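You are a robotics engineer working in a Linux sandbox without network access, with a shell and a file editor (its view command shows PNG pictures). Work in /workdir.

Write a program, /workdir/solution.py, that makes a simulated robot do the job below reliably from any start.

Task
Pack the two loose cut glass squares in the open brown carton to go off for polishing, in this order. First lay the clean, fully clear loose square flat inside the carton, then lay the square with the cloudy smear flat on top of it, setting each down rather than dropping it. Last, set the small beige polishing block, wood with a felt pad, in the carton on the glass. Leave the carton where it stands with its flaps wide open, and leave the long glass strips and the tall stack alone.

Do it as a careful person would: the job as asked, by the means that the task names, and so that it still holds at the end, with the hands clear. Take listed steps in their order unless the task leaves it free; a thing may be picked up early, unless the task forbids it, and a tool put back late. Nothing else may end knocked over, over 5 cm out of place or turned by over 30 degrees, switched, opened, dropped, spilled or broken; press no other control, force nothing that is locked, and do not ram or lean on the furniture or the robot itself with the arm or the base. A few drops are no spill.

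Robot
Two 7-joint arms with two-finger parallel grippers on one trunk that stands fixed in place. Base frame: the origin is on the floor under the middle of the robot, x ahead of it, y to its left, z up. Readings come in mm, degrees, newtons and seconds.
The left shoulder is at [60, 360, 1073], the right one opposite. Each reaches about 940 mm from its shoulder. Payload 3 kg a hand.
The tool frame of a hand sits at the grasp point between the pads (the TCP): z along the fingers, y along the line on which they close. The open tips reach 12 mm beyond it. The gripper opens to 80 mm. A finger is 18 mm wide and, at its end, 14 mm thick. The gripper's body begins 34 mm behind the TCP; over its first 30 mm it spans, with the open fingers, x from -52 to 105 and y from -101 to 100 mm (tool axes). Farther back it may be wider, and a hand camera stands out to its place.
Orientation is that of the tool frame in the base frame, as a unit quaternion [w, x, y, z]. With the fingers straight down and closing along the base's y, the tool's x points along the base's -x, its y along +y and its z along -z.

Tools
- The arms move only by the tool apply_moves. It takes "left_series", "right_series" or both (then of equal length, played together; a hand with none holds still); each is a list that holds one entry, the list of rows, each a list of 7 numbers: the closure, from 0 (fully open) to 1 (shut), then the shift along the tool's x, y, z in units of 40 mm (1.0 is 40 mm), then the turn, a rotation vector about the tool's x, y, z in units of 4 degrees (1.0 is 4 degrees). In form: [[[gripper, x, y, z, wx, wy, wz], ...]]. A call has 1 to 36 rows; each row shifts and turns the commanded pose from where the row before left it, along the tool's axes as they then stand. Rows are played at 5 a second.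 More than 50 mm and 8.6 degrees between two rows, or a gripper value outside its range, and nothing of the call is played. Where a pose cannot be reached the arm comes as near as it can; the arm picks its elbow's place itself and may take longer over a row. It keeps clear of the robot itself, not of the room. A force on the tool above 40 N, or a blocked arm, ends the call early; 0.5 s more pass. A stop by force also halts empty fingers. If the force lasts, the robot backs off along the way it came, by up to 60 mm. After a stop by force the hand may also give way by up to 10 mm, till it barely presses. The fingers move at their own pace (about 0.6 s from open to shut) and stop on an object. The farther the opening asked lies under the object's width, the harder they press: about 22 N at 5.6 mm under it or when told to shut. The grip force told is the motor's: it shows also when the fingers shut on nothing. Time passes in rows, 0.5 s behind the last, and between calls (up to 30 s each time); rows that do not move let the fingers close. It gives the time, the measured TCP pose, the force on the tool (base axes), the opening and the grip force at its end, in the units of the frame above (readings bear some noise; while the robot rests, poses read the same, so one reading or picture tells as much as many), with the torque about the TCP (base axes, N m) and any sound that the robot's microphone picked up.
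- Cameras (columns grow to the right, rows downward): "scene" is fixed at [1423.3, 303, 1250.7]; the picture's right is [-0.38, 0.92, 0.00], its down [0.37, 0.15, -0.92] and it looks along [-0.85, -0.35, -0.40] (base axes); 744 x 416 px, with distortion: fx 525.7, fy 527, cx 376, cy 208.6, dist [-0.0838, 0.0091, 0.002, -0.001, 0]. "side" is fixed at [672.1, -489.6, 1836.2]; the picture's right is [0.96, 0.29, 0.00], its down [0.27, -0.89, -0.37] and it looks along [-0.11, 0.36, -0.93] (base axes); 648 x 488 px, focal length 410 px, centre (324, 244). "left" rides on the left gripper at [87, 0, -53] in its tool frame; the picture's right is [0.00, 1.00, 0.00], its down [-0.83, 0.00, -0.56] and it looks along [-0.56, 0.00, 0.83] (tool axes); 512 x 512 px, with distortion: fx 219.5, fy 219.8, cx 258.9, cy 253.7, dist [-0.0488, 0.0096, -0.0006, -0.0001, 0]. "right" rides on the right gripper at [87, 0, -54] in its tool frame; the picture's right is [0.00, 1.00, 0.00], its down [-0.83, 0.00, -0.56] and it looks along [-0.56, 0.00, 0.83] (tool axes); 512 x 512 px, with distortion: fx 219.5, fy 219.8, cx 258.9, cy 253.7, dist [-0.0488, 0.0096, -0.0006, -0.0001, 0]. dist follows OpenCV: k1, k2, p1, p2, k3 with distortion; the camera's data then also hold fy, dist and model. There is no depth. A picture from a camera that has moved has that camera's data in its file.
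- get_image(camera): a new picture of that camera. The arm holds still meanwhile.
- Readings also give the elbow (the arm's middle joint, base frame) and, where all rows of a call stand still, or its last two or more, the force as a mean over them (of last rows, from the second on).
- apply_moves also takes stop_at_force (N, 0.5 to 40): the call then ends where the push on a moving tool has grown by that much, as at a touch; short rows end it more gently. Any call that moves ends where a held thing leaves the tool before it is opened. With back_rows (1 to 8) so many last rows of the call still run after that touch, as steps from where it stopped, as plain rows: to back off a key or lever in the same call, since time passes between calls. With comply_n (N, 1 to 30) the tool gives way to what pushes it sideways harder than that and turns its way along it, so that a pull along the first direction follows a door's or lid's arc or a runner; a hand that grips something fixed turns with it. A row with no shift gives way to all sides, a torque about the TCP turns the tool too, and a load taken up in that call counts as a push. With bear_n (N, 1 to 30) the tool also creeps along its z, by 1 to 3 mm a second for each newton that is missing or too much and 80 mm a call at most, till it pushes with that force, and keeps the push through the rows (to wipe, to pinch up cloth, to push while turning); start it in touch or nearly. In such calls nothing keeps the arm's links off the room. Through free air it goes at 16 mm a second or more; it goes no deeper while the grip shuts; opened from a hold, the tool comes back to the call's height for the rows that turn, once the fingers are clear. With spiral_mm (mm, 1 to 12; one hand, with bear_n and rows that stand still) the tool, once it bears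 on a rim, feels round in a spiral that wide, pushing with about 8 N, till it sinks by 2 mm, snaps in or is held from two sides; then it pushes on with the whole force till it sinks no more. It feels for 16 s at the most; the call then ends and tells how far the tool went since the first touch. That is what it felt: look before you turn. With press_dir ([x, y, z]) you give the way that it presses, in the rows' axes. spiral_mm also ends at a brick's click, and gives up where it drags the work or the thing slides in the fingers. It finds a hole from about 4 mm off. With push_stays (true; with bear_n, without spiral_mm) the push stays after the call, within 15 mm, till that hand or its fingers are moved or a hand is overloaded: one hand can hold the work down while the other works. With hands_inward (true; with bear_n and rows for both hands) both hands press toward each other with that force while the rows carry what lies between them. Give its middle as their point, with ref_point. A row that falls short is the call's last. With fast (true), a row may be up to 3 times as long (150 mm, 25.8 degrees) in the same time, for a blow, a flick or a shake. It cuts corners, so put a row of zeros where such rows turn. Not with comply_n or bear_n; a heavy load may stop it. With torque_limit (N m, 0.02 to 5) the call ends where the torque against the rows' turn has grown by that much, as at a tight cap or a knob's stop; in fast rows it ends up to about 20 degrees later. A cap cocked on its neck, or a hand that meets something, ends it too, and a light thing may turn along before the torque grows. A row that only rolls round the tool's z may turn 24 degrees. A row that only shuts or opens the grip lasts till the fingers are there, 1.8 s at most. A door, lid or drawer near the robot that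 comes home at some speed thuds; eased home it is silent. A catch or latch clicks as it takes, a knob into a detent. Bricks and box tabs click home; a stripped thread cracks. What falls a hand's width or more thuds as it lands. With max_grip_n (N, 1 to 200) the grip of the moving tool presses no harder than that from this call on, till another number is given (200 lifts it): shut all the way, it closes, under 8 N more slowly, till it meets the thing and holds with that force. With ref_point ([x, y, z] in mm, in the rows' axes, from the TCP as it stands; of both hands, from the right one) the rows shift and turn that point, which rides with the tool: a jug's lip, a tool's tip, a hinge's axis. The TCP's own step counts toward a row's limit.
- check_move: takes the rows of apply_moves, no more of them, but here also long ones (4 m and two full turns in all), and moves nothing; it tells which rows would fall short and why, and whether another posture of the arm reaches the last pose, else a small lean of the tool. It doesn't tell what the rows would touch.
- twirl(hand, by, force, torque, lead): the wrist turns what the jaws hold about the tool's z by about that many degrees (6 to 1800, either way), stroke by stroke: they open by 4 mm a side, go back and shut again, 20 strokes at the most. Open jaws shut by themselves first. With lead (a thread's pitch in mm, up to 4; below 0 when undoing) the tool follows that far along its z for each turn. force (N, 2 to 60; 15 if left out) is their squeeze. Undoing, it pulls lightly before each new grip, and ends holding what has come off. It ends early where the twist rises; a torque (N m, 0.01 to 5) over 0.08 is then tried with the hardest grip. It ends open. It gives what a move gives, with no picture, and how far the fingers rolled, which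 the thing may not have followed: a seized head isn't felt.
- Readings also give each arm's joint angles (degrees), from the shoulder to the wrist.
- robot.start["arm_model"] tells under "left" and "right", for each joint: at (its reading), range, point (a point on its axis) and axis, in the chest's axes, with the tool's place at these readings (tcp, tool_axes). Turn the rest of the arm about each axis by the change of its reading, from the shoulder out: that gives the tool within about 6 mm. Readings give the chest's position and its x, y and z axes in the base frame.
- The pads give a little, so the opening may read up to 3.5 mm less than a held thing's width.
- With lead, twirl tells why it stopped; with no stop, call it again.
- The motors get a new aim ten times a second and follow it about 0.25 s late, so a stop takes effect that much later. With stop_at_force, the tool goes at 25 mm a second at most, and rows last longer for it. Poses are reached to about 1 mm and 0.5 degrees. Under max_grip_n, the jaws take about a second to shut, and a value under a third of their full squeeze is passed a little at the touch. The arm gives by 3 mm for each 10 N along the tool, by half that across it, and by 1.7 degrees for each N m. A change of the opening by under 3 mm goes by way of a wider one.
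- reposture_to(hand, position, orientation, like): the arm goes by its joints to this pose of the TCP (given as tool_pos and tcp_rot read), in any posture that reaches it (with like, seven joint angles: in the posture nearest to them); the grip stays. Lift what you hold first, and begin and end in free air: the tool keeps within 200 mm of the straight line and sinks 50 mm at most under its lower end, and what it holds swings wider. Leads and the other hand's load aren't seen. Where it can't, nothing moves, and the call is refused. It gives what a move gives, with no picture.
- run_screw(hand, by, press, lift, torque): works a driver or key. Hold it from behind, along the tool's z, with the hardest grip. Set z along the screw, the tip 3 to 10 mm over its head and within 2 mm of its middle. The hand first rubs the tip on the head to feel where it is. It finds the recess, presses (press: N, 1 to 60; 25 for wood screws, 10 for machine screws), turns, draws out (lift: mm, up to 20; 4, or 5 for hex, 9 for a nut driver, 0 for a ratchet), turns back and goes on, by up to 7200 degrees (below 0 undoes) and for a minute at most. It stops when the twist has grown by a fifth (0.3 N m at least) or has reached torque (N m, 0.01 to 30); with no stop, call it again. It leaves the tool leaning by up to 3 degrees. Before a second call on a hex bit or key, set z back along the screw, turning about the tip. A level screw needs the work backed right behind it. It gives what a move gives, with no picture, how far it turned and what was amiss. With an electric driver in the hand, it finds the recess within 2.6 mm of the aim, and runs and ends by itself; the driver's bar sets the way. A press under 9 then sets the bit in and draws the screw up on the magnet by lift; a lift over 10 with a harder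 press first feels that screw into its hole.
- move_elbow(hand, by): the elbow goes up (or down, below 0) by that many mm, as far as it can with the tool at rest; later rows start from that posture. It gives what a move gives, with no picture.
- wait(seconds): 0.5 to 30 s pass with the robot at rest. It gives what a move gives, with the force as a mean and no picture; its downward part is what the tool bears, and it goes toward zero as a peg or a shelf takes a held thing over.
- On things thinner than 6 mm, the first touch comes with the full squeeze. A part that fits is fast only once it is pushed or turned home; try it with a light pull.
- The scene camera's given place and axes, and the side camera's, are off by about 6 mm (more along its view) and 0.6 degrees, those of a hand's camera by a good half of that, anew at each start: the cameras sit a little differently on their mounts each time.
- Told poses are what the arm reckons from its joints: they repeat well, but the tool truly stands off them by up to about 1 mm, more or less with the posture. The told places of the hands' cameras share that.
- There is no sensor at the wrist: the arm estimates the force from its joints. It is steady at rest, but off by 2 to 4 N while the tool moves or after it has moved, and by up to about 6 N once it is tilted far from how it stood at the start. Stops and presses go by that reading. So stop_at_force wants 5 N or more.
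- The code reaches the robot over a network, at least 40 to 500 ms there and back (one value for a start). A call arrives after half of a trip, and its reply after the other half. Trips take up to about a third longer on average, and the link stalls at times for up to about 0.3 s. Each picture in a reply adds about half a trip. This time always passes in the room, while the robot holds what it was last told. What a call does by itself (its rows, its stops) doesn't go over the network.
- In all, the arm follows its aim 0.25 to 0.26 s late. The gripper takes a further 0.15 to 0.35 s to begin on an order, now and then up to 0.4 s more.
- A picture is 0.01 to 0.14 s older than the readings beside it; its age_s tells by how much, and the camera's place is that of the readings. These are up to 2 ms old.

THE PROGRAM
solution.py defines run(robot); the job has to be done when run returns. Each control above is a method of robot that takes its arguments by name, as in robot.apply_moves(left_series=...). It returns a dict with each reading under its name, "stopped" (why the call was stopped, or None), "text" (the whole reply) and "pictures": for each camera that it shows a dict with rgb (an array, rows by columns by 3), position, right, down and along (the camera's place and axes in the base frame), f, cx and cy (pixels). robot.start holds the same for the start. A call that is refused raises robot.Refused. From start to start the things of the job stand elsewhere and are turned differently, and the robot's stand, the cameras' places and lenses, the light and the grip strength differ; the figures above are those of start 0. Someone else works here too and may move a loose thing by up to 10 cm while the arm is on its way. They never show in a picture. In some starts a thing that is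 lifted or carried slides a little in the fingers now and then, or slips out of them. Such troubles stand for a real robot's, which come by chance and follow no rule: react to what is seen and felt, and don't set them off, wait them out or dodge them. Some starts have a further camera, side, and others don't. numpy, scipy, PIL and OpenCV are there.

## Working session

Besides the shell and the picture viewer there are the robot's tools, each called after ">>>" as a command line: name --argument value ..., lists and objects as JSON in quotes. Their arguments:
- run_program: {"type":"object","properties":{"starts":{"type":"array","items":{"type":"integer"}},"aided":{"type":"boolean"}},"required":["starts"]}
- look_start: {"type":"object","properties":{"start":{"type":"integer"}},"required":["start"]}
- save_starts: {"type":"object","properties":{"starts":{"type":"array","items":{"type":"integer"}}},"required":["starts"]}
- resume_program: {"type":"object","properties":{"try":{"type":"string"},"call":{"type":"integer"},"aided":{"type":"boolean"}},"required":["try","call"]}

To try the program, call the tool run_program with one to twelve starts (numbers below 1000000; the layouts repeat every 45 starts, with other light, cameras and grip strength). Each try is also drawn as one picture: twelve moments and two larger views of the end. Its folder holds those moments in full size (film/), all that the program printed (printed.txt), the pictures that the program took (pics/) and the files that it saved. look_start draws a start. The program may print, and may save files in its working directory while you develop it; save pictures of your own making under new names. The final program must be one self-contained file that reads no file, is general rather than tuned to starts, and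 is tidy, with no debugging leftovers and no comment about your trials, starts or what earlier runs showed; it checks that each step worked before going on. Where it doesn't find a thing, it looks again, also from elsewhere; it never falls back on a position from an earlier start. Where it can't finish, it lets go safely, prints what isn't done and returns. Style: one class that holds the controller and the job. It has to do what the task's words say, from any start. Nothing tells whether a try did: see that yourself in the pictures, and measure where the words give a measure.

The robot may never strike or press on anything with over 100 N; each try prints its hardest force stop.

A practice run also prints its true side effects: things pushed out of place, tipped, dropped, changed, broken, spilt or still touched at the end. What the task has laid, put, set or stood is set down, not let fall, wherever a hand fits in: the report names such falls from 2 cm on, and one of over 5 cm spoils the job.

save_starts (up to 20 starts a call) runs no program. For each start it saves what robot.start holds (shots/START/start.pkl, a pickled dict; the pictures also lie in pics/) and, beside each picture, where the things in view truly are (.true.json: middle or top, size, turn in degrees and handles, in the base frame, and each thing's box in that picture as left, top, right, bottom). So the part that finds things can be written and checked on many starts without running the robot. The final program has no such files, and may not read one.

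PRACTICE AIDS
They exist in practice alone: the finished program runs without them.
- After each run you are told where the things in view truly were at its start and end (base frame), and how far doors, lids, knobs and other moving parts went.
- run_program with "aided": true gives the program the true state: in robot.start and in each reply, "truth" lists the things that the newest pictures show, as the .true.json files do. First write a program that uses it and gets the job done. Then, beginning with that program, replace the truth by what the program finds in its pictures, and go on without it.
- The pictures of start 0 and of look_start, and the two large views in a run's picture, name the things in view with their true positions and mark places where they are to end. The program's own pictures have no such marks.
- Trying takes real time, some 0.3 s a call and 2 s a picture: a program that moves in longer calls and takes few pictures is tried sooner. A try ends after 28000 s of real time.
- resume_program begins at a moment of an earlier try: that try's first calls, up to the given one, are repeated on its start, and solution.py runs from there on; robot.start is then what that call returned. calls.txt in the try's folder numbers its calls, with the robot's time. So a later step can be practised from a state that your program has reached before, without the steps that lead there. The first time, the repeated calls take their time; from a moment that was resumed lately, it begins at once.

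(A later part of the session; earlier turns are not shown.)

```bash
cd /workdir; ls; wc -l src/*; cat src/a_head.py src/b_ctl.py
```

```text
__pycache__
base.py
build.sh
e1.py
e2.py
e3.py
e4.py
e5.py
hg.py
lay.py
layouts.pkl
lib.py
log.txt
mont.py
p1.py
p2.py
p3.py
p4.py
p5.py
p6.py
p7.py
pics
pl.py
pv.py
runs
shots
solution.py
src
start0
sv.py
t1.py
t2.py
t3.py
t4.py
tr.py
v
  159 src/a_head.py
   70 src/b_ctl.py
  232 src/c_plan.py
  119 src/d_see.py
  113 src/d_see2.py
  179 src/e_job.py
   40 src/z_aided.py
    5 src/z_blockonly.py
    1 src/z_none.py
   19 src/z_t1.py
  937 total
"""Packs the clear glass square, the smeared one and the polishing block into the open carton.

A square is too wide to span and too thin to pick off the table. So the right hand slides it
till it overhangs the table's edge, and the left hand pinches it there, stands it in the carton
against an end wall and lowers its upper edge on one finger. Lengths are in mm, angles in degrees.
A spot is (x, y, yaw) on the table, a pose is (position, axes), a box is (centre, axes, half sizes).
"""
from itertools import combinations, product

import cv2
import numpy as np
from scipy import ndimage
from scipy.optimize import least_squares
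from scipy.spatial.transform import Rotation

HANDS = ('left', 'right')
X, Y, Z = np.eye(3)
DOWN = np.diag([-1.0, 1.0, -1.0])
LEVEL = np.column_stack([Y, Z, X])      # fingers ahead, closing vertically, camera on the left

CORNERS = np.array(list(product((-1.0, 1.0), repeat=3)))
AREA = (380.0, 1120.0, -760.0, 760.0)   # what the arms can reach: x from, x to, y from, y to

SIDE, PANE = 109.0, 5.0                 # a glass square
BLOCK = np.array([90.0, 55.0, 30.0])
CARTON = np.array([150.0, 134.0, 70.0])
WALL, FLOOR, FLAP, FLAP_RISE = 5.0, 4.0, 66.5, 30.0

TIP = 12.0                              # the finger tips beyond the TCP
BITE = 3.0                              # the TCP inside the edge of a pinched square
FLANGE, WRIST, REACH = 207.0, 88.0, 714.0
ROLL_RANGE = (-201.0, 111.0)
PINCH_YAW = -10.0
PINCH_POSTURE = np.array([66.0, 30.0, 8.0, 122.0, -120.0, 79.0, 64.0])


class Setback(Exception):
    """A step did not work."""


def turn(axis, degrees):
    """Rotation matrices about an axis, for one angle or an array of them."""
    vectors = np.radians(np.asarray(degrees, float))[..., None] * axis
    return Rotation.from_rotvec(vectors.reshape(-1, 3)).as_matrix().reshape(vectors.shape + (3,))


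def apply(axes, vector):
    return np.einsum('...ij,...j->...i', axes, vector)


def vec(*parts):
    return np.stack(np.broadcast_arrays(*parts), -1).astype(float)


def norm(vector):
    return np.linalg.norm(vector, axis=-1)


def wrap(degrees, period=360.0):
    return (degrees + period / 2) % period - period / 2


def heading(vector):
    return np.degrees(np.arctan2(vector[..., 1], vector[..., 0]))


def excess(value, limit):
    return np.maximum(0.0, value - limit)


def grid(area, step, height):
    return vec(np.arange(*area[:2], step)[:, None], np.arange(*area[2:], step), height)


def summit(three):
    """Where the parabola through three values peaks, from the middle one."""
    return (three[0] - three[2]) / (2 * (three[0] - 2 * three[1] + three[2]) - 1e-9)


def box(centre, size, axes=np.eye(3)):
    return np.asarray(centre, float), axes, np.asarray(size, float) / 2


def separation(first, second):
    """The widest gap between two boxes along a separating axis; below zero where they overlap."""
    (centre_a, axes_a, a), (centre_b, axes_b, b) = first, second
    R = np.swapaxes(axes_a, -1, -2) @ axes_b
    t = np.einsum('...ji,...j->...i', axes_a, centre_b - centre_a)
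    A, n, m = np.abs(R), [1, 2, 0], [2, 0, 1]
    faces = np.maximum(np.abs(t) - a - A @ b, np.abs(np.einsum('...ij,...i->...j', R, t)) - b - a @ A)
    edges = (np.abs(t[..., m, None] * R[..., n, :] - t[..., n, None] * R[..., m, :])
             - a[n, None] * A[..., m, :] - a[m, None] * A[..., n, :] - b[n] * A[..., m] - b[m] * A[..., n] - 1e-3)
    return np.maximum(faces.max(-1), (edges / np.sqrt(np.maximum(1 - R * R, 1e-8))).max((-1, -2)))


def clearance(position, axes, parts, obstacles):
    """The least gap, up to 25 mm, between obstacles and boxes that ride with an array of poses."""
    least = np.full(position.shape[:-1], 25.0)
    for offset, attitude, half in parts:
        centre, attitude = position + apply(axes, offset), axes @ attitude
        for other in obstacles:
            near = norm(excess(np.abs((centre - other[0]) @ other[1]), other[2])) - norm(half) < least
            if near.any():
                least[near] = np.minimum(least[near], separation((centre[near], attitude[near], half), other))
    return least


def probes(parts, reaches):
    """Points just inside and just outside the edges of boxes."""
    inside, outside = [], []
    for (centre, axes, half), reach, axis in product(parts, reaches, np.eye(3, dtype=bool)):
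        if half[axis] > 2:
            signs = CORNERS[CORNERS[:, axis][:, 0] > 0] * ~axis
            edges = (signs + np.linspace(-0.85, 0.85, 6)[:, None, None] * axis) * half
            inside.append(centre + (edges - signs * np.minimum(reach, half)) @ axes.T)
            outside.append(centre + (edges + signs * np.minimum(reach, half)) @ axes.T)
    return np.reshape(inside, (-1, 3)), np.reshape(outside, (-1, 3))


def carton_shape(thickness=2.0):
    """The carton's body and its two flaps, from the middle of its base."""
    parts = [box([0, 0, CARTON[2] / 2], CARTON)]
    for s in (1, -1):
        flap = turn(X, s * FLAP_RISE)
        parts.append(box([0, s * CARTON[1] / 2, CARTON[2]] + flap @ [0, s * FLAP / 2, 0], [CARTON[0], FLAP, thickness], flap))
    return parts


def hand_boxes(opening):
    """Palm, camera, wrist and fingers in the tool frame."""
    parts = [box([0, 0, -40.5], [44, 194, 13]), box([0, 0, -61], [54, 202, 28]), box([0, 0, -94], [64, 202, 38]),
             box([-36, 0, -64], [32, 32, 40]), box([92, 0, -62], [36, 36, 40]), box([60, 0, -92], [70, 24, 30]),
             box([0, 0, -190], [88, 88, 154])]
    for s in (1, -1):
        parts += [box(vec(0, s * (opening / 2 + 7), 3.5), [18, 14, 17]),
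                  box(vec(0, s * (opening / 2 + 14.5), -16.8), [20, 12, 20], turn(X, 33 * s)),
                  box(vec(0, s * (opening / 2 + 18), -28), [21, 15, 12])]
    return parts


def minimise(cost, bounds, size=40, rounds=35):
    """Differential evolution over a cost that takes one array for each parameter."""
    random = np.random.default_rng(0)
    low, high = np.array(bounds, float).T
    pool = random.uniform(low, high, (5 * size, len(low)))
    costs = cost(*pool.T)
    keep = np.argsort(costs)[:size]
    pool, costs = pool[keep], costs[keep]
    for _ in range(rounds):
        a, b = random.integers(size, size=(2, size))
        leader = np.argsort(costs)[random.integers(size // 5, size=size)]
        trial = pool + random.uniform(0.4, 0.9, (size, 1)) * (pool[leader] - pool + pool[a] - pool[b])
        trial = np.clip(np.where(random.random(pool.shape) < 0.9, trial, pool), low, high)
        trial_costs = cost(*trial.T)
        better = trial_costs < costs
        pool[better], costs[better] = trial[better], trial_costs[better]
    return costs.min(), pool[costs.argmin()]


class Packer:
    """The controller and the job."""

    def __init__(self, robot):
        self.robot = robot
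        self.readings = dict(robot.start)
        self.opening = {'left': 80.0, 'right': 80.0}
        chest = np.array(robot.start['chest position'])
        self.shoulder = {'left': chest + [60, 360, 0], 'right': chest + [60, -360, 0]}
        self.top = self.edge = self.carton = self.block = None
        self.mount = {}
        self.balance = {'left': np.ones(3), 'right': np.ones(3)}
        self.squares = {}
        self.fixtures = []
        self.packed = []

    # ------------------------------------------------------------------ moving

    def pose(self, hand):
        w, x, y, z = self.readings[hand + '_tcp_rot']
        return np.array(self.readings[hand + '_tool_pos'], float), Rotation.from_quat([x, y, z, w]).as_matrix()

    def call(self, control, **arguments):
        try:
            reply = getattr(self.robot, control)(**arguments)
        except self.robot.Refused as refusal:
            raise Setback(f'{control} was refused: {refusal}')
        self.readings.update(reply)
        return reply

    def follow(self, hand, way, step=40.0, spin=7.0, rest=0, **options):
        """Goes through (position, axes, opening) points, None meaning unchanged. Tells whether it ran to the end."""
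        position, axes = self.pose(hand)
        rows = []
        for goal, goal_axes, opening in way:
            shift = np.zeros(3) if goal is None else goal - position
            twist = np.zeros(3) if goal_axes is None else Rotation.from_matrix(axes.T @ goal_axes).as_rotvec()
            self.opening[hand] = self.opening[hand] if opening is None else float(opening)
            count = max(1, int(np.ceil(max(norm(shift) / step, np.degrees(norm(twist)) / spin))))
            for _ in range(count):
                rows.append([1 - self.opening[hand] / 80, *(shift @ axes / count / 40), *np.degrees(twist / count / 4)])
                axes = axes @ Rotation.from_rotvec(twist / count).as_matrix()
            position = position + shift
        rows += [[rows[-1][0]] + [0] * 6] * rest
        stopped = None
        while rows and not stopped:
            stopped = self.call('apply_moves', **{hand + '_series': [np.array(rows[:36]).tolist()]}, **options)['stopped']
            rows = rows[36:]
        reached, attitude = self.pose(hand)
        return not stopped and norm(reached - position) < 8 and Rotation.from_matrix(attitude.T @ axes).magnitude() < 0.06

    def move(self, hand, position=None, axes=None, opening=None, **options):
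        return self.follow(hand, [(position, axes, opening)], **options)

    def shift(self, hand, by, **options):
        return self.move(hand, self.pose(hand)[0] + by, **options)

    def reposture(self, hand, position, axes, like):
        x, y, z, w = Rotation.from_matrix(axes).as_quat().tolist()
        reply = self.call('reposture_to', hand=hand, position=position.tolist(), orientation=[w, x, y, z], like=list(like))
        if reply['stopped']:
            raise Setback(f'the {hand} arm was stopped on its way')

    def stretch(self, hand, position, axes):
        """How far the wrist must be from the shoulder for these poses, and the last joint's angle there."""
        offset = np.einsum('...ji,...j->...i', axes, self.shoulder[hand] - position) + FLANGE * Z
        middle = np.mean(ROLL_RANGE)
        roll = np.clip(wrap(heading(offset) - middle) + middle, *ROLL_RANGE)
        return norm(offset - WRIST * apply(turn(Z, roll), X)), roll
```

```bash
cd /workdir; cat src/c_plan.py src/e_job.py
```

```text
    # ------------------------------------------------------------------ planning

    def on_table(self, spot, size):
        return box([spot[0], spot[1], self.top + size[2] / 2], size, turn(Z, spot[2]))

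    def carton_boxes(self, spot):
        """Walls and flaps."""
        base, axes = np.array([spot[0], spot[1], self.top]), turn(Z, spot[2])
        length, width, height = CARTON
        parts = []
        for s in (1, -1):
            flap = axes @ turn(X, s * FLAP_RISE)
            parts += [box(base + axes @ [s * (length - WALL) / 2, 0, height / 2], [WALL, width, height], axes),
                      box(base + axes @ [0, s * (width - WALL) / 2, height / 2], [length, WALL, height], axes),
                      box(base + axes @ [0, s * width / 2, height] + flap @ [0, s * FLAP / 2, 0],
                          [length + 1, FLAP + 1, 6], flap)]
        return parts

    def obstacles(self, with_block=True):
        table = box([self.edge + 1000, 0, self.top - 50], [2000, 3000, 100])
        block = [self.on_table(self.block, BLOCK)] if with_block else []
        return [table] + self.carton_boxes(self.carton) + self.fixtures + block

    def laying_way(self, yaw, roll, lean, offset, steep, slope, last, opening, short, bite=BITE):
        """Hand poses and openings that bring a square into the carton and lay it down.

        The square's foot points along yaw and comes to stand against the far wall (or short of it),
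        steep degrees from flat. The fingers hold its upper edge at an offset from the middle, turned
        by lean. They open, and the edge rides on the lower pad, whose pitch goes to slope, till the
        square is last degrees from flat. The first two poses are above and just inside the carton.
        """
        lean, offset, steep, slope, last, opening, short = (
            np.asarray(value, float)[..., None] for value in (lean, offset, steep, slope, last, opening, short))
        t = np.r_[0, 0, 0, np.linspace(0, 1, 9)]
        pinched = np.arange(len(t)) < 3
        rise, back, flatter = (np.r_[a, b, np.zeros(len(t) - 2)] for a, b in ((80, 30), (25, 10), (12, 0)))
        released = steep - np.degrees((opening - PANE) / 2 / SIDE)
        tilt = np.radians(np.where(pinched, steep - flatter, released + (last - released) * t))
        pitch = turn(Y, steep - flatter + (slope - steep) * np.minimum(1, 1.6 * t))
        gap = np.where(pinched, PANE, opening)
        along_pad = -bite * np.maximum(0, 1 - 4 * t) + 9 * t ** 3
        foot = CARTON[0] / 2 - WALL - PANE * np.sin(tilt) - back - short * (1 - t)
        upper_edge = vec(foot - SIDE * np.cos(tilt), offset, rise + SIDE * np.sin(tilt))
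        axes = pitch @ turn(Z, lean) @ LEVEL @ turn(Z, roll)
        position = upper_edge + pitch[..., 2] * gap[..., None] / 2 - axes[..., 2] * along_pad[:, None]
        floor = np.r_[self.carton[:2], self.top + FLOOR + PANE * len(self.packed)]
        return floor + position @ turn(Z, yaw).T, turn(Z, yaw) @ axes, gap

    def plan_laying(self, yaws, rolls, grip=None):
        """The parameters of laying_way that let the square go lowest, with the hand clear and in reach."""
        obstacles, plans = self.obstacles(), []
        bounds = [(-35, 35), (-38, 38)] if grip is None else [(grip[0],) * 2, (grip[1],) * 2]
        bounds += [(45, 75), (45, 64), (20, 44), (14, 60), (0, 10), (BITE if grip is None else grip[2],) * 2]
        for yaw in yaws:
            for roll in rolls:
                def cost(lean, offset, steep, slope, last, opening, short, bite):
                    position, axes, gap = self.laying_way(yaw, roll, lean, offset, steep, slope, last, opening, short, bite[0])
                    room = clearance(position, axes, hand_boxes(gap), obstacles).min(-1)
                    stretch, last_joint = self.stretch('left', position, axes)
                    unwound = np.abs(last_joint[:, 0] + 45 + roll / 2)
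                    return (last + 5 * excess(2.5, room) + 3 * excess(stretch.max(-1), REACH) + 0.5 * short
                            + 0.03 * excess(stretch.max(-1), 690) + 0.3 * excess(slope, 60) + 0.05 * np.abs(steep - 68)
                            + 0.05 * np.abs(lean) + 0.04 * np.abs(offset) + 0.02 * np.abs(opening - 45)
                            + roll / 120 + 0.01 * excess(unwound, 60) + 20 * (roll > 0) * (last_joint[:, 0] > -120))
                value, found = minimise(cost, bounds)
                plans.append((value, (yaw, roll, *found)))
        names = 'yaw roll lean offset steep slope last opening short bite'.split()
        return dict(zip(names, min(plans)[1]))

    def pinch_pose(self, spot, plan):
        """The left hand's pose that takes a square at this spot with the planned grip."""
        axes = turn(Z, spot[2] + plan['lean']) @ LEVEL @ turn(Z, plan['roll'])
        edge = np.r_[spot[:2], self.top + PANE / 2] + turn(Z, spot[2]) @ [-SIDE / 2, plan['offset'], 0]
        return edge + BITE * axes[:, 2], axes

    def overhang_margin(self, spot, plan):
        """How far the pinching finger stays off the table's edge."""
        position, axes = self.pinch_pose(spot, plan)
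        return self.edge - (position[0] + TIP * axes[0, 2] + 9 * abs(axes[0, 0]))

    def plan_slide(self, name, plan):
        """Spots along which a square slides to the edge. It turns only on the move, so the way may be a detour."""
        start = self.squares[name]
        yaw = PINCH_YAW - plan['lean']
        goal_x = self.edge + np.clip(self.overhang_margin(np.array([self.edge, 0, yaw]), plan) - 12, 22, 30)
        others = [self.on_table(spot, [SIDE, SIDE, PANE]) for other, spot in self.squares.items() if other != name]
        twist = wrap(yaw - start[2], 90)
        t = np.linspace(0, 1, 7)[:, None]

        def way(via_x, via_y, goal_y, twist):
            via, goal = vec(via_x, via_y)[..., None, :], vec(goal_x, goal_y)[..., None, :]
            points = np.concatenate([start[:2] + t * (via - start[:2]), (via + t * (goal - via))[..., 1:, :]], -2)
            run = np.cumsum(norm(np.diff(points, axis=-2, prepend=points[..., :1, :])), -1)
            yaws = start[2] + twist * np.minimum(1, run / (0.9 * run[..., -1:] + 1e-6))
            return points, yaws, run[..., -1]

        plans = []
        for twist in (twist, twist - np.copysign(90, twist)):
            def cost(*where):
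                points, yaws, length = way(*where, twist)
                room = clearance(vec(points[..., 0], points[..., 1], self.top + 20), turn(Z, yaws),
                                 [box([0, 0, 0], [SIDE, SIDE, 140])], others + self.fixtures)
                wanted = np.minimum(20, room[:, :1] + 3 * np.arange(room.shape[1]))
                return (length + 30 * excess(wanted, room).max(-1) + 5 * excess(3 * abs(twist), length)
                        + 0.5 * np.abs(where[2] + 200) + abs(twist))
            value, found = minimise(cost, [(goal_x + 5, goal_x + 220), (-450, -80), (-280, -120)], rounds=25)
            points, yaws, _ = way(*found, twist)
            plans.append((value, np.column_stack([points, yaws])))
        return min(plans, key=lambda entry: entry[0])[1]

    def carrying_way(self, stations, load, opening):
        """Hand poses through stations of a held thing's pose, each raised as far as it takes to stay clear.

        A station is (x, y, z, yaw, pitch); load is the thing's box in the tool frame.
        """
        offset, attitude, _ = load
        steps = [np.linspace(a, b, int(max(norm((b - a)[:3]) / 25, norm((b - a)[3:]) / 6)) + 2)[1:]
                 for a, b in zip(stations, stations[1:])]
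        steps = np.concatenate(steps)
        axes = turn(Z, steps[:, 3]) @ turn(Y, steps[:, 4]) @ attitude.T
        position = steps[:, :3] - axes @ offset
        rises = np.arange(0, 200, 10.0)
        room = clearance(position[:, None] + rises[:, None] * Z, np.repeat(axes[:, None], len(rises), 1),
                         hand_boxes(opening) + [load], self.obstacles(with_block=load[2][0] != BLOCK[0] / 2))
        needed = np.where(room < 16, rises + 10, 0).max(-1)
        index = np.arange(len(steps))
        rise = (needed - 20 * excess(np.abs(index - index[:, None]), 1)).max(-1)
        return position + rise[:, None] * Z, axes

    def block_grip(self, along, depth, pitch):
        """The hand's pose in the block's frame."""
        return vec(along, 0, BLOCK[2] / 2 - depth), turn(Y, pitch) @ DOWN

    def picking_way(self, spot, grip, end):
        """Hand poses from the grip on the block upward; end (0 or 180) tells which way round it is taken."""
        axes = turn(Z, spot[..., 2] + end)
        position = vec(spot[..., 0], spot[..., 1], self.top + BLOCK[2] / 2) + apply(axes, grip[0])
        position = position[..., None, :] + np.array([0, 30, 60, 100])[:, None] * Z
        return position, np.broadcast_to((axes @ grip[1])[..., None, :, :], position.shape + (3,))

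    def picking_cost(self, spot, grip, end, margin=7):
        position, axes = self.picking_way(spot, grip, end)
        obstacles = self.obstacles(with_block=False)[1:]
        room = clearance(position, axes, hand_boxes(78), obstacles).min(-1)
        column = clearance(vec(spot[:, 0], spot[:, 1], self.top + 80), turn(Z, spot[:, 2]),
                           [box([0, 0, 0], [BLOCK[0], BLOCK[1], 100])], obstacles)
        stretch, last_joint = self.stretch('left', position[..., :2, :], axes[..., :2, :, :])
        return (3 * excess(margin, np.minimum(room, column)) + 3 * excess(stretch.max(-1), REACH + 5 - margin)
                + 0.1 * excess(np.abs(last_joint[..., 0] + 45), 120))

    def setting_way(self, along, depth, pitch, ahead, aside, yaw, tip, rock, back_x, back_y):
        """Hand poses from the block touching the glass upward, the block's poses there, and how far it then settles."""
        carton = turn(Z, self.carton[2] + self.end)
        attitude = carton @ turn(Z, yaw) @ turn(Y, tip) @ turn(X, rock)
        height = np.abs(attitude[..., 2, :]) @ BLOCK / 2
        centre = np.r_[self.carton[:2], self.top + FLOOR + 2 * PANE] + apply(carton, vec(ahead, aside, height))
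        centre = centre[..., None, :] + np.array([0, 0.3, 0.6, 1])[:, None] * vec(back_x, back_y, 80)[..., None, :]
        attitude = np.broadcast_to(attitude[..., None, :, :], centre.shape + (3,))
        offset, axes = self.block_grip(along, depth, pitch)
        return (centre + apply(attitude, offset[..., None, :]), attitude @ axes[..., None, :, :],
                centre, attitude, height - BLOCK[2] / 2)

    def plan_setting(self, spot=None, grip=None):
        """The parameters of setting_way that leave the block least to settle. With spot, it must be pickable there."""
        obstacles = self.obstacles(with_block=False) + [self.on_table(self.carton, [140, 124, FLOOR + 2 * PANE])]

        def cost(*values):
            along, depth, pitch, ahead, aside, _, _, rock, back_x, back_y = values
            position, axes, centre, attitude, settle = self.setting_way(*values)
            room = np.minimum(clearance(position, axes, hand_boxes(BLOCK[1] + 9), obstacles),
                              clearance(centre, attitude, [box([0, 0, 0], BLOCK)], obstacles[1:-1]) - 1.5).min(-1)
            stretch, last_joint = self.stretch('left', position, axes)
            offset, grip_axes = self.block_grip(along, depth, pitch)
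            palm = clearance(offset, grip_axes, hand_boxes(0)[:5], [box([0, 0, 0], BLOCK), box(-59 * Z, [600, 600, 100])])
            total = (settle + 5 * excess(3, np.minimum(room, palm)) + 3 * excess(stretch.max(-1), REACH)
                     + 0.03 * excess(stretch.max(-1), 690) + 0.6 * excess(5, depth) + 0.03 * np.abs(pitch)
                     + 0.05 * np.abs(along) + 0.2 * np.abs(rock) + 0.03 * np.hypot(ahead - 8, aside)
                     + 0.02 * np.hypot(back_x, back_y) + 0.02 * excess(np.abs(last_joint[:, 0] + 45), 100))
            if spot is not None:
                total += np.minimum(*(self.picking_cost(np.tile(spot, (len(along), 1)), (offset, grip_axes), end)
                                      for end in (0, 180)))
            return total

        held = [(-32, 32), (1, 9), (-35, 50)] if grip is None else [(value, value) for value in grip]
        rest = [(-32, 32), (-12, 12), (-50, 20), (-40, 40)]
        return min((minimise(cost, held + [(-18, 30), (-25, 25), (yaw - 35, yaw + 35)] + rest, 50, 80)
                    for yaw in range(30, 360, 60)), key=lambda entry: entry[0])

    def plan_block_slide(self, grip):
        """Hand positions, attitude and opening with which to draw the block to where this grip can take it.

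        Both finger tips press on it; where there is no room for that, one finger of the open, tilted hand does.
        """
        obstacles = self.obstacles(with_block=False)
        centre, attitude, _ = self.on_table(self.block, BLOCK)
        t = np.linspace(0, 1, 7)[:, None]

        def way(opening, along, across, yaw, pitch, roll, via_x, via_y, end_x, end_y):
            via, end = vec(via_x, via_y, 0)[..., None, :], vec(end_x, end_y, 0)[..., None, :]
            shifts = np.concatenate([t * via, via + t[1:] * end], -2)
            axes = turn(Z, yaw) @ turn(X, roll) @ turn(Y, pitch) @ DOWN
            lowest = -np.tanh(40 * axes[..., 2, :]) * vec(9, opening / 2 + 14, TIP)
            position = centre + apply(attitude, vec(along, across, BLOCK[2] / 2)) - apply(axes, lowest)
            return position[..., None, :] + shifts, axes, shifts

        def cost(opening, along, across, yaw, pitch, roll, *legs):
            position, axes, shifts = way(opening, along, across, yaw, pitch, roll, *legs)
            position = np.concatenate([position, position[:, :1] + 50 * Z], 1)
            axes = np.broadcast_to(axes[:, None], position.shape + (3,))
            room = clearance(position, axes, hand_boxes(opening[0]), obstacles)
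            lane = clearance(centre + shifts, np.broadcast_to(attitude, shifts.shape + (3,)),
                             [box([0, 0, 0], BLOCK)], obstacles[1:])
            stretch, last_joint = self.stretch('left', position, axes)
            picking = np.minimum(*(self.picking_cost(self.block + shifts[:, -1], grip, end, 18) for end in (0, 180)))
            return (0.3 * picking + 3 * excess(6, room.min(-1)) + 0.3 * excess(20, room).mean(-1)
                    + 3 * excess(np.minimum(20, lane[:, :1] + 0.2 * norm(shifts)), lane).max(-1)
                    + 3 * excess(stretch.max(-1), REACH) + excess(self.edge + 80, centre[0] + shifts[..., 0]).max(-1)
                    + 0.02 * (np.hypot(*legs[:2]) + np.hypot(*legs[2:])) + 0.05 * np.hypot(pitch, roll)
                    + 0.1 * np.hypot(along, across) + opening / 20 + 0.02 * excess(np.abs(last_joint[:, 0] + 45), 80))

        touches, plans = [], []
        for opening, rolls, across in ((10, (0, 0), (0, 0)), (80, (4, 35), (-14, 14)), (80, (-35, -4), (-14, 14))):
            for yaw in (0, 90, 180, 270):
                bounds = np.array([(opening,) * 2, (-33, 33), across, (yaw - 50, yaw + 50), (-45, 50), rolls])
                touches.append((*minimise(cost, [*bounds] + [(0, 0)] * 4, 30, 30), bounds))
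        for _, found, bounds in sorted(touches, key=lambda entry: entry[0])[:4]:
            near = np.clip(found[:6, None] + [-8, 8], bounds[:, :1], bounds[:, 1:])
            plans.append(minimise(cost, [*near] + [(-200, 60), (-180, 180)] * 2, 50, 60))
        value, found = min(plans, key=lambda entry: entry[0])
        position, axes, _ = way(*found)
        return value, position[::6], axes, found[0], found

    # ------------------------------------------------------------------ the job

    def slide(self, hand, points, axes, opening, force):
        """Presses the finger tips on a thing's top at the first pose and draws it along the others."""
        self.follow(hand, [(points[0] + 50 * Z, axes[0], opening), (points[0] + 7 * Z, None, None)], step=25)
        self.shift(hand, -13 * Z, step=1.5, stop_at_force=6)
        if not self.readings['stopped']:
            self.shift(hand, 60 * Z)
            raise Setback('the finger tips found nothing to press on')
        press = dict(bear_n=force, press_dir=(-Z @ axes[0]).tolist())
        self.move(hand, rest=3, **press)
        drop = (self.pose(hand)[0] - points[0]) * Z
        self.follow(hand, [(p + drop, a, None) for p, a in zip(points[1:], axes[1:])], step=8, spin=3, **press)
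        self.shift(hand, 50 * Z, step=15)

    def slide_square(self, name, plan):
        way = self.plan_slide(name, plan)
        yaws = way[:, 2] - way[-1, 2]
        points = vec(way[:, 0], way[:, 1], self.top + PANE + TIP) + apply(turn(Z, yaws), 10 * X)
        self.slide('right', points, turn(Z, yaws) @ DOWN, 62, 12)
        self.squares[name] = way[-1]

    def ready_to_pinch(self, spot, plan):
        return (abs(wrap(spot[2] + plan['lean'] - PINCH_YAW, 90)) < 12 and self.overhang_margin(spot, plan) > 5
                and -300 < spot[1] < -100)

    def facing(self, spot, plan):
        yaw = PINCH_YAW - plan['lean']
        return np.r_[spot[:2], yaw + wrap(spot[2] - yaw, 90)]

    def pinch_square(self, name, plan):
        for _ in range(4):
            self.look_at_square(name)
            if self.ready_to_pinch(self.facing(self.squares[name], plan), plan):
                break
            self.slide_square(name, plan)
        else:
            raise Setback(f'the {name} square could not be slid to the edge')
        spot = self.facing(self.squares[name], plan)
        position, axes = self.pinch_pose(spot, plan)
        self.move('right', np.array([self.edge + 150, spot[1] - 230, self.top + 230]), turn(Z, 30) @ DOWN)
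        before = position - 40 * axes[:, 2]
        self.reposture('left', before + 190 * Z, axes, PINCH_POSTURE - [0, 0, 0, 0, 0, 0, plan['roll']])
        self.move('left', before, axes, 30, step=30)
        self.move('left', position, step=10, stop_at_force=8)
        self.move('left', opening=0, rest=3)
        if not self.holds_square():
            raise Setback(f'the {name} square is not between the fingers')
        return spot

    def holds_square(self):
        return 2 < self.readings['left_opening'] < 8

    def carry_square(self, spot, plan):
        """From the table's edge to above the carton."""
        position, axes = self.pose('left')
        centre, attitude, _ = self.on_table(spot, [SIDE, SIDE, PANE])
        load = box((centre - position) @ axes, [SIDE, SIDE, PANE], axes.T @ attitude)
        goal, goal_axes, _ = self.laying_way(**plan)
        _, last_joint = self.stretch('left', goal[0], goal_axes[0])
        yaw = last_joint + 90 + plan['roll'] + heading(goal[0] - self.shoulder['left'])
        yaw += wrap(plan['yaw'] - yaw)
        pitch = plan['steep'] - 12
        end = np.r_[goal[0] + goal_axes[0] @ load[0], yaw, pitch]
        lifted = np.r_[centre + 20 * Z, spot[2], 0]
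        tipped = lifted + [25, 0, 25, 0, 22]
        middle = np.r_[tipped[0] + 30, -60, self.top + 75, (2 * spot[2] + yaw) / 3 if plan['roll'] else spot[2], pitch]
        self.shift('left', 20 * Z, step=10)
        self.mark('lifted')
        way = list(zip(*self.carrying_way([lifted, tipped, middle, end], load, PANE), [None] * 200))
        for start in range(0, len(way), 12):
            self.follow('left', way[start:start + 12])
            self.mark('carry')
            if not self.holds_square():
                raise Setback('the square slipped out of the fingers')

    def lay_square(self, plan):
        position, axes, gap = self.laying_way(**plan)
        ahead = turn(Z, plan['yaw']) @ X
        self.move('left', position[0], axes[0], step=15)
        self.follow('left', [(position[1], axes[1], None), (position[2] - 6 * ahead + 6 * Z, axes[2], None)], step=10, spin=3)
        self.mark('inside')
        self.follow('left', [(position[2] + 1.5 * ahead + 3 * Z, None, None), (position[2] + 1.5 * ahead, None, None)], step=1.5, stop_at_force=6)
        self.mark('stood')
        position += 1.5 * ahead
        self.move('left', position[3], axes[3], gap[3], rest=2)
        self.mark('opened')
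        self.follow('left', zip(position[4:], axes[4:], gap[4:]), step=3, spin=2)
        self.mark('low')
        self.shift('left', -10 * axes[-1][:, 2], step=1.5)
        self.mark('off')
        self.follow('left', [(position[-1] - 40 * axes[-1][:, 2], None, None), (position[-1] - 90 * axes[-1][:, 2] + 70 * Z, None, None)], step=15)
        self.mark('out')

    def pack_square(self, name):
        self.look_at_carton()
        yaws = [self.carton[2] + self.end] if self.packed else [self.carton[2], self.carton[2] + 180]
        plan = self.plan_laying(yaws, (0, 180))
        self.end = plan['yaw'] - self.carton[2]
        print({k: round(float(v), 1) for k, v in plan.items()})
        spot = self.pinch_square(name, plan)
        self.move('right', np.array([self.edge + 100, -480, self.top + 230]), DOWN)
        self.carry_square(spot, plan)
        self.lay_square(plan)
        self.packed.append(name)
        del self.squares[name]
        self.withdraw()

    def swing(self, position, axes):
        """Takes the left hand high over the table to a pose, turning the way that its last joint allows."""
        start, start_axes = self.pose('left')
        _, last_joint = self.stretch('left', position, axes)
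        bearing = heading(position - self.shoulder['left'])
        yaw_now = heading(start_axes[:, 1]) - 90
        yaw_now += 360 * np.round((self.readings['left_joint angles'][6] + heading(start - self.shoulder['left']) - yaw_now) / 360)
        yaw = heading(axes[:, 1]) - 90
        yaw += 360 * np.round((last_joint + bearing - yaw) / 360)
        leans = Rotation.from_matrix([turn(Z, -yaw_now) @ start_axes @ DOWN, turn(Z, -yaw) @ axes @ DOWN]).as_rotvec()
        ends = [self.drawn_in(start), self.drawn_in(position)]
        way = [(ends[0], None, None)]
        for t in np.linspace(0, 1, 2 + int(abs(yaw - yaw_now) / 30))[1:]:
            lean = Rotation.from_rotvec(leans[0] + t * (leans[1] - leans[0])).as_matrix()
            way.append((ends[0] + t * (ends[1] - ends[0]), turn(Z, yaw_now + t * (yaw - yaw_now)) @ lean @ DOWN, None))
        self.follow('left', way + [(position, axes, None)], spin=8.4)

    def drawn_in(self, position):
        """A point above the tallest thing on the table and well within reach, near this one."""
        inward = (self.shoulder['left'] - position) * [1, 1, 0]
        return np.r_[position[:2], max(position[2], self.top + 250)] + inward / norm(inward) * excess(norm(inward), 700)

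    def pack_block(self):
        free_cost, free = self.plan_setting()
        for _ in range(3):
            self.look_at_block()
            cost, plan = self.plan_setting(self.block)
            print('block', self.block, free_cost, cost, plan)
            if cost < free_cost + 5:
                break
            value, points, axes, opening, found = self.plan_block_slide(self.block_grip(*free[:3]))
            print('slide', value, found, 'expect', self.block + points[-1] - points[0])
            self.swing(points[0] + 80 * Z, axes)
            self.slide('left', points, [axes] * len(points), opening, 8)
        grip = self.block_grip(*plan[:3])
        end = min((0, 180), key=lambda end: self.picking_cost(self.block[None], grip, end)[0])
        position, axes = self.picking_way(self.block, grip, end)
        self.move('left', opening=80)
        self.swing(position[-1], axes[-1])
        self.move('left', position[1], step=25)
        self.move('left', position[0], step=8, stop_at_force=8)
        self.move('left', opening=0, rest=3)
        self.mark('gripped')
        self.move('left', position[-1], step=20)
        self.mark('lifted')
        position, axes, *_ = self.setting_way(*plan)
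        self.swing(position[-1] + 20 * Z, axes[-1])
        self.mark('over')
        self.follow('left', [(position[-1], None, None), (position[1], axes[1], None)], step=12)
        self.follow('left', [(position[0] + 5 * Z, axes[0], None)], step=6)
        self.mark('low')
        self.move('left', position[0] - 1 * Z, axes[0], step=1.2, stop_at_force=6)
        self.mark('down')
        self.move('left', opening=BLOCK[1] + 9, rest=3)
        self.mark('open')
        self.follow('left', [(position[1], None, None), (position[-1], None, None)], step=10)
        self.mark('out')

    def withdraw(self):
        self.move('left', self.drawn_in(self.pose('left')[0]))

    def run(self):
        self.survey()
        try:
            for name in ('clear', 'smeared'):
                self.pack_square(name)
            self.pack_block()
            self.withdraw()
        except Setback as setback:
            print('not done:', setback)
```

```bash
cd /workdir; cat src/d_see.py src/d_see2.py
```

```text
    # ------------------------------------------------------------------ cameras

    def view_of(self, hand, picture):
        """A hand's picture with the maps that things are found in. They are blank where the hand itself shows."""
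        position, axes = self.pose(hand)
        told = np.column_stack([picture['right'], picture['down'], picture['along']])
        self.mount.setdefault(hand, ((picture['position'] - position) @ axes, axes.T @ told))
        view = dict(picture, hand=hand, pose=(position, axes))
        red, green, blue = cv2.split((picture['rgb'] * self.balance[hand]).astype(np.float32) + 6)
        grey = (red + green + blue) / 3
        teal, yellow = (green - red) / grey, (green - blue) / grey
        view['whole'] = np.log(grey)
        view['green'] = np.clip(teal / 0.25, 0, 1)
        shown = np.ones_like(grey)
        shown[int(0.77 * len(grey)):] = np.nan
        self.blank(view, shown, hand_boxes(self.readings[hand + '_opening'])[-6:], position, axes, 4)
        view.update(grey=np.log(grey) * shown, teal=teal * shown, yellow=yellow * shown,
                    brown=np.clip(np.minimum((yellow - teal) / 0.5, yellow / 0.2), 0, 1) * shown)
        return view

    def blank(self, view, values, parts, position, axes, margin):
        for centre, attitude, half in parts:
            corners = self.project(view, position + (centre + CORNERS * (half + margin) @ attitude.T) @ axes.T)
            cv2.fillConvexPoly(values, cv2.convexHull(corners.astype(np.int32)), np.nan)

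    def camera(self, view):
        (position, axes), (offset, attitude) = view['pose'], self.mount[view['hand']]
        return position + axes @ offset, axes @ attitude

    def project(self, view, points):
        position, axes = self.camera(view)
        local = ((points - position) @ axes).astype(np.float32)
        x, y = np.clip(np.moveaxis(local[..., :2] / np.maximum(local[..., 2:], 1e-3), -1, 0), -3, 3)
        k1, k2, p1, p2, k3 = map(float, view.get('dist', [0] * 5))
        r = x * x + y * y
        gain = 1 + r * (k1 + r * (k2 + r * k3)) + 2 * p1 * y + 2 * p2 * x
        return np.stack([view['f'] * (x * gain + p2 * r) + view['cx'],
                         view.get('fy', view['f']) * (y * gain + p1 * r) + view['cy']], -1)

    def sample(self, view, name, points):
        """A map's values where these points show; not a number where they don't."""
        pixels = self.project(view, points)
        rows = pixels.reshape(len(pixels), -1, 2)
        return cv2.remap(view[name], rows, None, cv2.INTER_LINEAR, borderValue=np.nan).reshape(pixels.shape[:-1])

    def texture(self, view, points):
        """The fine pattern of brightness at a grid of points, with even contrast."""
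        values = self.sample(view, 'grey', points)
        detail = cv2.GaussianBlur(values, (7, 7), 0.8) - cv2.blur(np.nan_to_num(values), (7, 7))
        return detail / np.sqrt(cv2.GaussianBlur(np.nan_to_num(detail) ** 2, None, 4) + 1e-5)

    def match_texture(self, views):
        """For pairs of views, the rays (in camera axes) that meet at the same bits of the table."""
        points = grid(AREA, 1.5, self.top)
        matches = []
        for (a, first), (b, second) in combinations([(view, self.texture(view, points)) for view in views], 2):
            pairs = []
            for i, j in product(*(range(30, size - 30, 24) for size in first.shape)):
                patch, field = first[i - 18:i + 19, j - 18:j + 19], second[i - 28:i + 29, j - 28:j + 29]
                if np.isnan(patch).any() or np.isnan(field).any():
                    continue
                scores = cv2.matchTemplate(field, patch, cv2.TM_CCOEFF_NORMED)
                u, v = np.unravel_index(scores.argmax(), scores.shape)
                if scores[u, v] > 0.4 and 0 < min(u, v) and max(u, v) < 20:
                    offset = [u + summit(scores[u - 1:u + 2, v]) - 10, v + summit(scores[u, v - 1:v + 2]) - 10, 0]
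                    pairs.append([points[i, j], points[i, j] + 1.5 * np.array(offset)])
            if pairs:
                matches.append([(view, (seen - self.camera(view)[0]) @ self.camera(view)[1])
                                for view, seen in zip((a, b), np.swapaxes(pairs, 0, 1))])
        return matches

    def place_camera(self, view):
        """Finds where a camera sits from the outer edges and the tips of its open hand's dark pads."""
        sides, ones = np.array([[1], [-1]]), np.ones(8)
        edges = np.concatenate([vec(9, 48.9 * sides, np.linspace(-3, 6, 8)), vec(9, sides * np.linspace(42.5, 47, 8), 8.9)])
        outward = np.concatenate([vec(0, sides * ones, 0), vec(0, 0 * sides, ones)])
        position, axes = view['pose']

        def cost(*shift):
            points = edges - vec(*shift)[:, None, None]
            return sum(-np.sign(reach) * self.sample(view, 'whole', position + (points + reach * outward) @ axes.T).mean((1, 2))
                       for reach in (-1.4, -0.6, 0.6, 1.4))
        return minimise(cost, [(-11, 11)] * 3, 60, 40)[1]

    def calibrate(self, views):
        """Finds the table's height, as the level at which the views agree, and how the cameras sit on their mounts."""
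        def agreement(height):
            textures = [self.texture(view, grid(AREA, 5, height)) for view in views]
            return sum(np.nansum(a * b) for a, b in combinations(textures, 2))

        def misfit(values):
            self.top = values[6]
            for hand, twist in zip(HANDS, values[:6].reshape(2, 3)):
                self.mount[hand] = self.mount[hand][0], before[hand][1] @ Rotation.from_rotvec(np.radians(twist)).as_matrix()
            parts = [values[:6]]
            for pair in matches:
                ends = []
                for view, rays in pair:
                    position, axes = self.camera(view)
                    rays = rays @ axes.T
                    ends.append(position + rays * (self.top - position[2]) / rays[:, 2:])
                parts.append((ends[0] - ends[1])[:, :2].ravel())
            return np.concatenate(parts)

        for first in (True, False):
            for hand in HANDS:
                shift = np.median([self.place_camera(view) for view in views if view['hand'] == hand], 0)
                self.mount[hand] = self.mount[hand][0] + shift, self.mount[hand][1]
            if first:
                self.top = max(self.shoulder['left'][2] - np.arange(150, 450, 5.0), key=agreement)
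            before, matches = dict(self.mount), self.match_texture(views)
            if sum(len(pair[0][1]) for pair in matches) < 100:
                raise Setback('the table was not found')
            res=misfit(least_squares(misfit, np.r_[np.zeros(6), self.top], loss='soft_l1', f_scale=0.8).x)
        for hand in HANDS:
            tints = np.array([[view[name][::4, ::4] for view in views if view['hand'] == hand] for name in ('teal', 'yellow')])
            teal, yellow = np.median(tints[:, np.abs(tints).max(0) < 0.12], -1)
            self.balance[hand] = self.balance[hand] * [1 + teal, 1, 1 + yellow]
        return res

    def contrast(self, views, name, parts, position, axes, reaches):
        """How sharply a map falls off across the edges of boxes at an array of poses, less what is missing inside."""
        inside, outside = (position[:, None] + points @ np.swapaxes(axes, 1, 2) for points in probes(parts, reaches))
        total = 0
        for view in views:
            within, beyond = self.sample(view, name, inside), self.sample(view, name, outside)
            total += np.nan_to_num(within - beyond).mean(-1) - 0.3 * np.nan_to_num(1 - within).mean(-1)
        return total / len(views)

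    def fit_spot(self, views, name, parts, guess, spread):
        """The spot near a guess at which boxes match a map best, and the score of that match."""
        for reaches, spread in (([4, 10], spread), ([1, 2.5], [6, 6, 6])):
            score, guess = minimise(lambda x, y, yaw: -self.contrast(views, name, parts, vec(x, y, self.top), turn(Z, yaw), reaches),
                                    np.column_stack([guess - spread, guess + spread]), 30, 22)
        return guess, -score

    def densest(self, views, name, height, size):
        """The place on the table above which most views show most of a map."""
        points = grid((self.edge + 20, *AREA[1:]), 5, self.top + height)
        layers = np.array([self.sample(view, name, points) for view in views])
        votes = (np.nan_to_num(layers) - 2 * np.nan_to_num(1 - layers)).sum(0)
        votes = cv2.GaussianBlur(np.maximum(votes, 0), None, size / 5)
        return np.r_[points.reshape(-1, 3)[votes.argmax(), :2], 0]

    def without(self, views, parts, spot):
        """The views, blank where a thing stands in the way."""
        for view in views:
            shown = np.ones_like(view['grey'])
            self.blank(view, shown, parts, np.r_[spot[:2], self.top], turn(Z, spot[2]), 3)
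            yield {**view, **{name: view[name] * shown for name in ('grey', 'teal', 'yellow', 'brown')}}

    def plan_view(self, views, name, points):
        """A map at a grid of points, the nearest views counting most."""
        values = np.array([self.sample(view, name, points) for view in views])
        weights = np.array([(300 / norm(points - self.camera(view)[0])) ** 2 for view in views]) * np.isfinite(values)
        return ((np.nan_to_num(values) * weights).sum(0) / (weights.sum(0) + 1e-9)).astype(np.float32)

    def find_edge(self, views):
        """The table's near edge is the sharpest change of colour ahead of the robot."""
        points = grid((AREA[0], 700, -450, 450), 1, self.top)
        profile = np.median(self.plan_view(views, 'teal', points), 1)
        return points[2 + np.abs(profile[4:] - profile[:-4]).argmax(), 0, 0]

    def square_candidates(self, views, area, height):
        """Spots where four green lines form a square and end at its corners, with the strength of the faintest."""
        step = SIDE / 72
        points = grid(area, step, height + PANE / 2)
        teal = self.plan_view(views, 'teal', points)
        size = int(np.hypot(*teal.shape)) + 100
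        best, best_yaw = np.zeros_like(teal), np.zeros_like(teal)
        for yaw in np.arange(0, 90, 2.0):
            warp = cv2.getRotationMatrix2D((teal.shape[1] / 2, teal.shape[0] / 2), -yaw, 1)
            warp[:, 2] += (size - np.array(teal.shape[::-1])) / 2
            turned = cv2.warpAffine(teal, warp, (size, size))
            sides = []
            for axis in (0, 1):
                lines = ndimage.uniform_filter1d(turned, 21, axis)
                ridge = np.clip(lines - np.maximum(np.roll(lines, 3, 1 - axis), np.roll(lines, -3, 1 - axis)), -0.01, 0.04)
                line, near = (ndimage.maximum_filter1d(ridge, width, 1 - axis) for width in (3, 9))
                side = ((line + np.roll(line, 21, axis) + np.roll(line, -21, axis)) / 3
                        - 0.8 * np.maximum(np.roll(near, 52, axis), np.roll(near, -52, axis)))
                sides += [np.roll(side, across, 1 - axis) for across in (36, -36)]
            score = (np.sum(sides, 0) - np.max(sides, 0)) / 3
            score = cv2.warpAffine(score, warp, teal.shape[::-1], flags=cv2.WARP_INVERSE_MAP | cv2.INTER_LINEAR)
            best_yaw[score > best] = yaw
            best = np.maximum(best, score)
        peaks = np.argwhere((best == ndimage.maximum_filter(best, 61)) & (best > 0.002))
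        return sorted(((best[i, j], np.r_[points[i, j, :2], best_yaw[i, j]]) for i, j in peaks), key=lambda entry: -entry[0])

    def fit_square(self, views, guess, height, spread=(5, 5, 4)):
        """The spot near a guess where a square's outline is greenest, and how green its faintest three sides are."""
        outward = apply(turn(Z, [0, 90, 180, 270]), X)[:, None]
        outline = outward * SIDE / 2 + np.cross(Z, outward) * np.linspace(-48, 48, 17)[:, None] + Z * PANE / 2

        def sides(x, y, yaw):
            total = 0
            for view, reach in product(views, (1.2, 3.5)):
                on, out, within = (self.sample(view, 'teal', vec(x, y, height)[:, None, None]
                                               + apply(turn(Z, yaw)[:, None, None], outline + shift * outward))
                                   for shift in (0, reach, -reach))
                total += np.clip(np.nan_to_num(on - (out + within) / 2), -0.05, 0.15).mean(-1)
            return total / len(views) / 2
        _, spot = minimise(lambda *where: -np.sqrt(np.maximum(sides(*where), 0) + 0.002).sum(-1),
                           np.column_stack([guess - spread, guess + spread]), 24, 20)
        return spot, np.sort(sides(*spot[:, None])[0])

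    def smear(self, views, spot, height):
        """How much yellower and paler a square's middle is than its rim, in the view that shows least of that."""
        ring = apply(turn(Z, spot[2] + np.arange(0, 360, 10.0)), X)
        square = ring / np.abs(ring @ turn(Z, spot[2])).max(-1, keepdims=True)
        points = np.r_[spot[:2], height + PANE] + np.array([8 * ring, 16 * ring, 44 * square, 48 * square])
        found = []
        for view in views:
            values = np.array([self.sample(view, name, points).reshape(2, -1) for name in ('grey', 'yellow', 'teal')])
            if np.isfinite(values).all():
                found.append(np.median(values, -1) @ [1, -1])
        return np.array(found)

    def find_strips(self, views):
        """Boxes round the green lines that belong to no loose square."""
        points = grid((self.edge + 8, 950, *AREA[2:]), 1.5, self.top + PANE / 2)
        teal = cv2.GaussianBlur(self.plan_view(views, 'teal', points), None, 1.3)
        lines = cv2.morphologyEx(teal, cv2.MORPH_TOPHAT, np.ones((9, 9))) > 0.022
        for spot in self.squares.values():
            lines &= np.abs((points - np.r_[spot[:2], 0]) @ turn(Z, spot[2]))[..., :2].max(-1) > SIDE / 2 + 7
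        labels, _ = ndimage.label(lines, np.ones((3, 3)))
        strips = []
        for index, where in enumerate(ndimage.find_objects(labels), 1):
            centre, size, yaw = cv2.minAreaRect(points[where][labels[where] == index, :2].astype(np.float32))
            if max(size) > 50:
                strips.append(self.on_table([*centre, yaw], [*size, PANE]))
        return strips,lines
```

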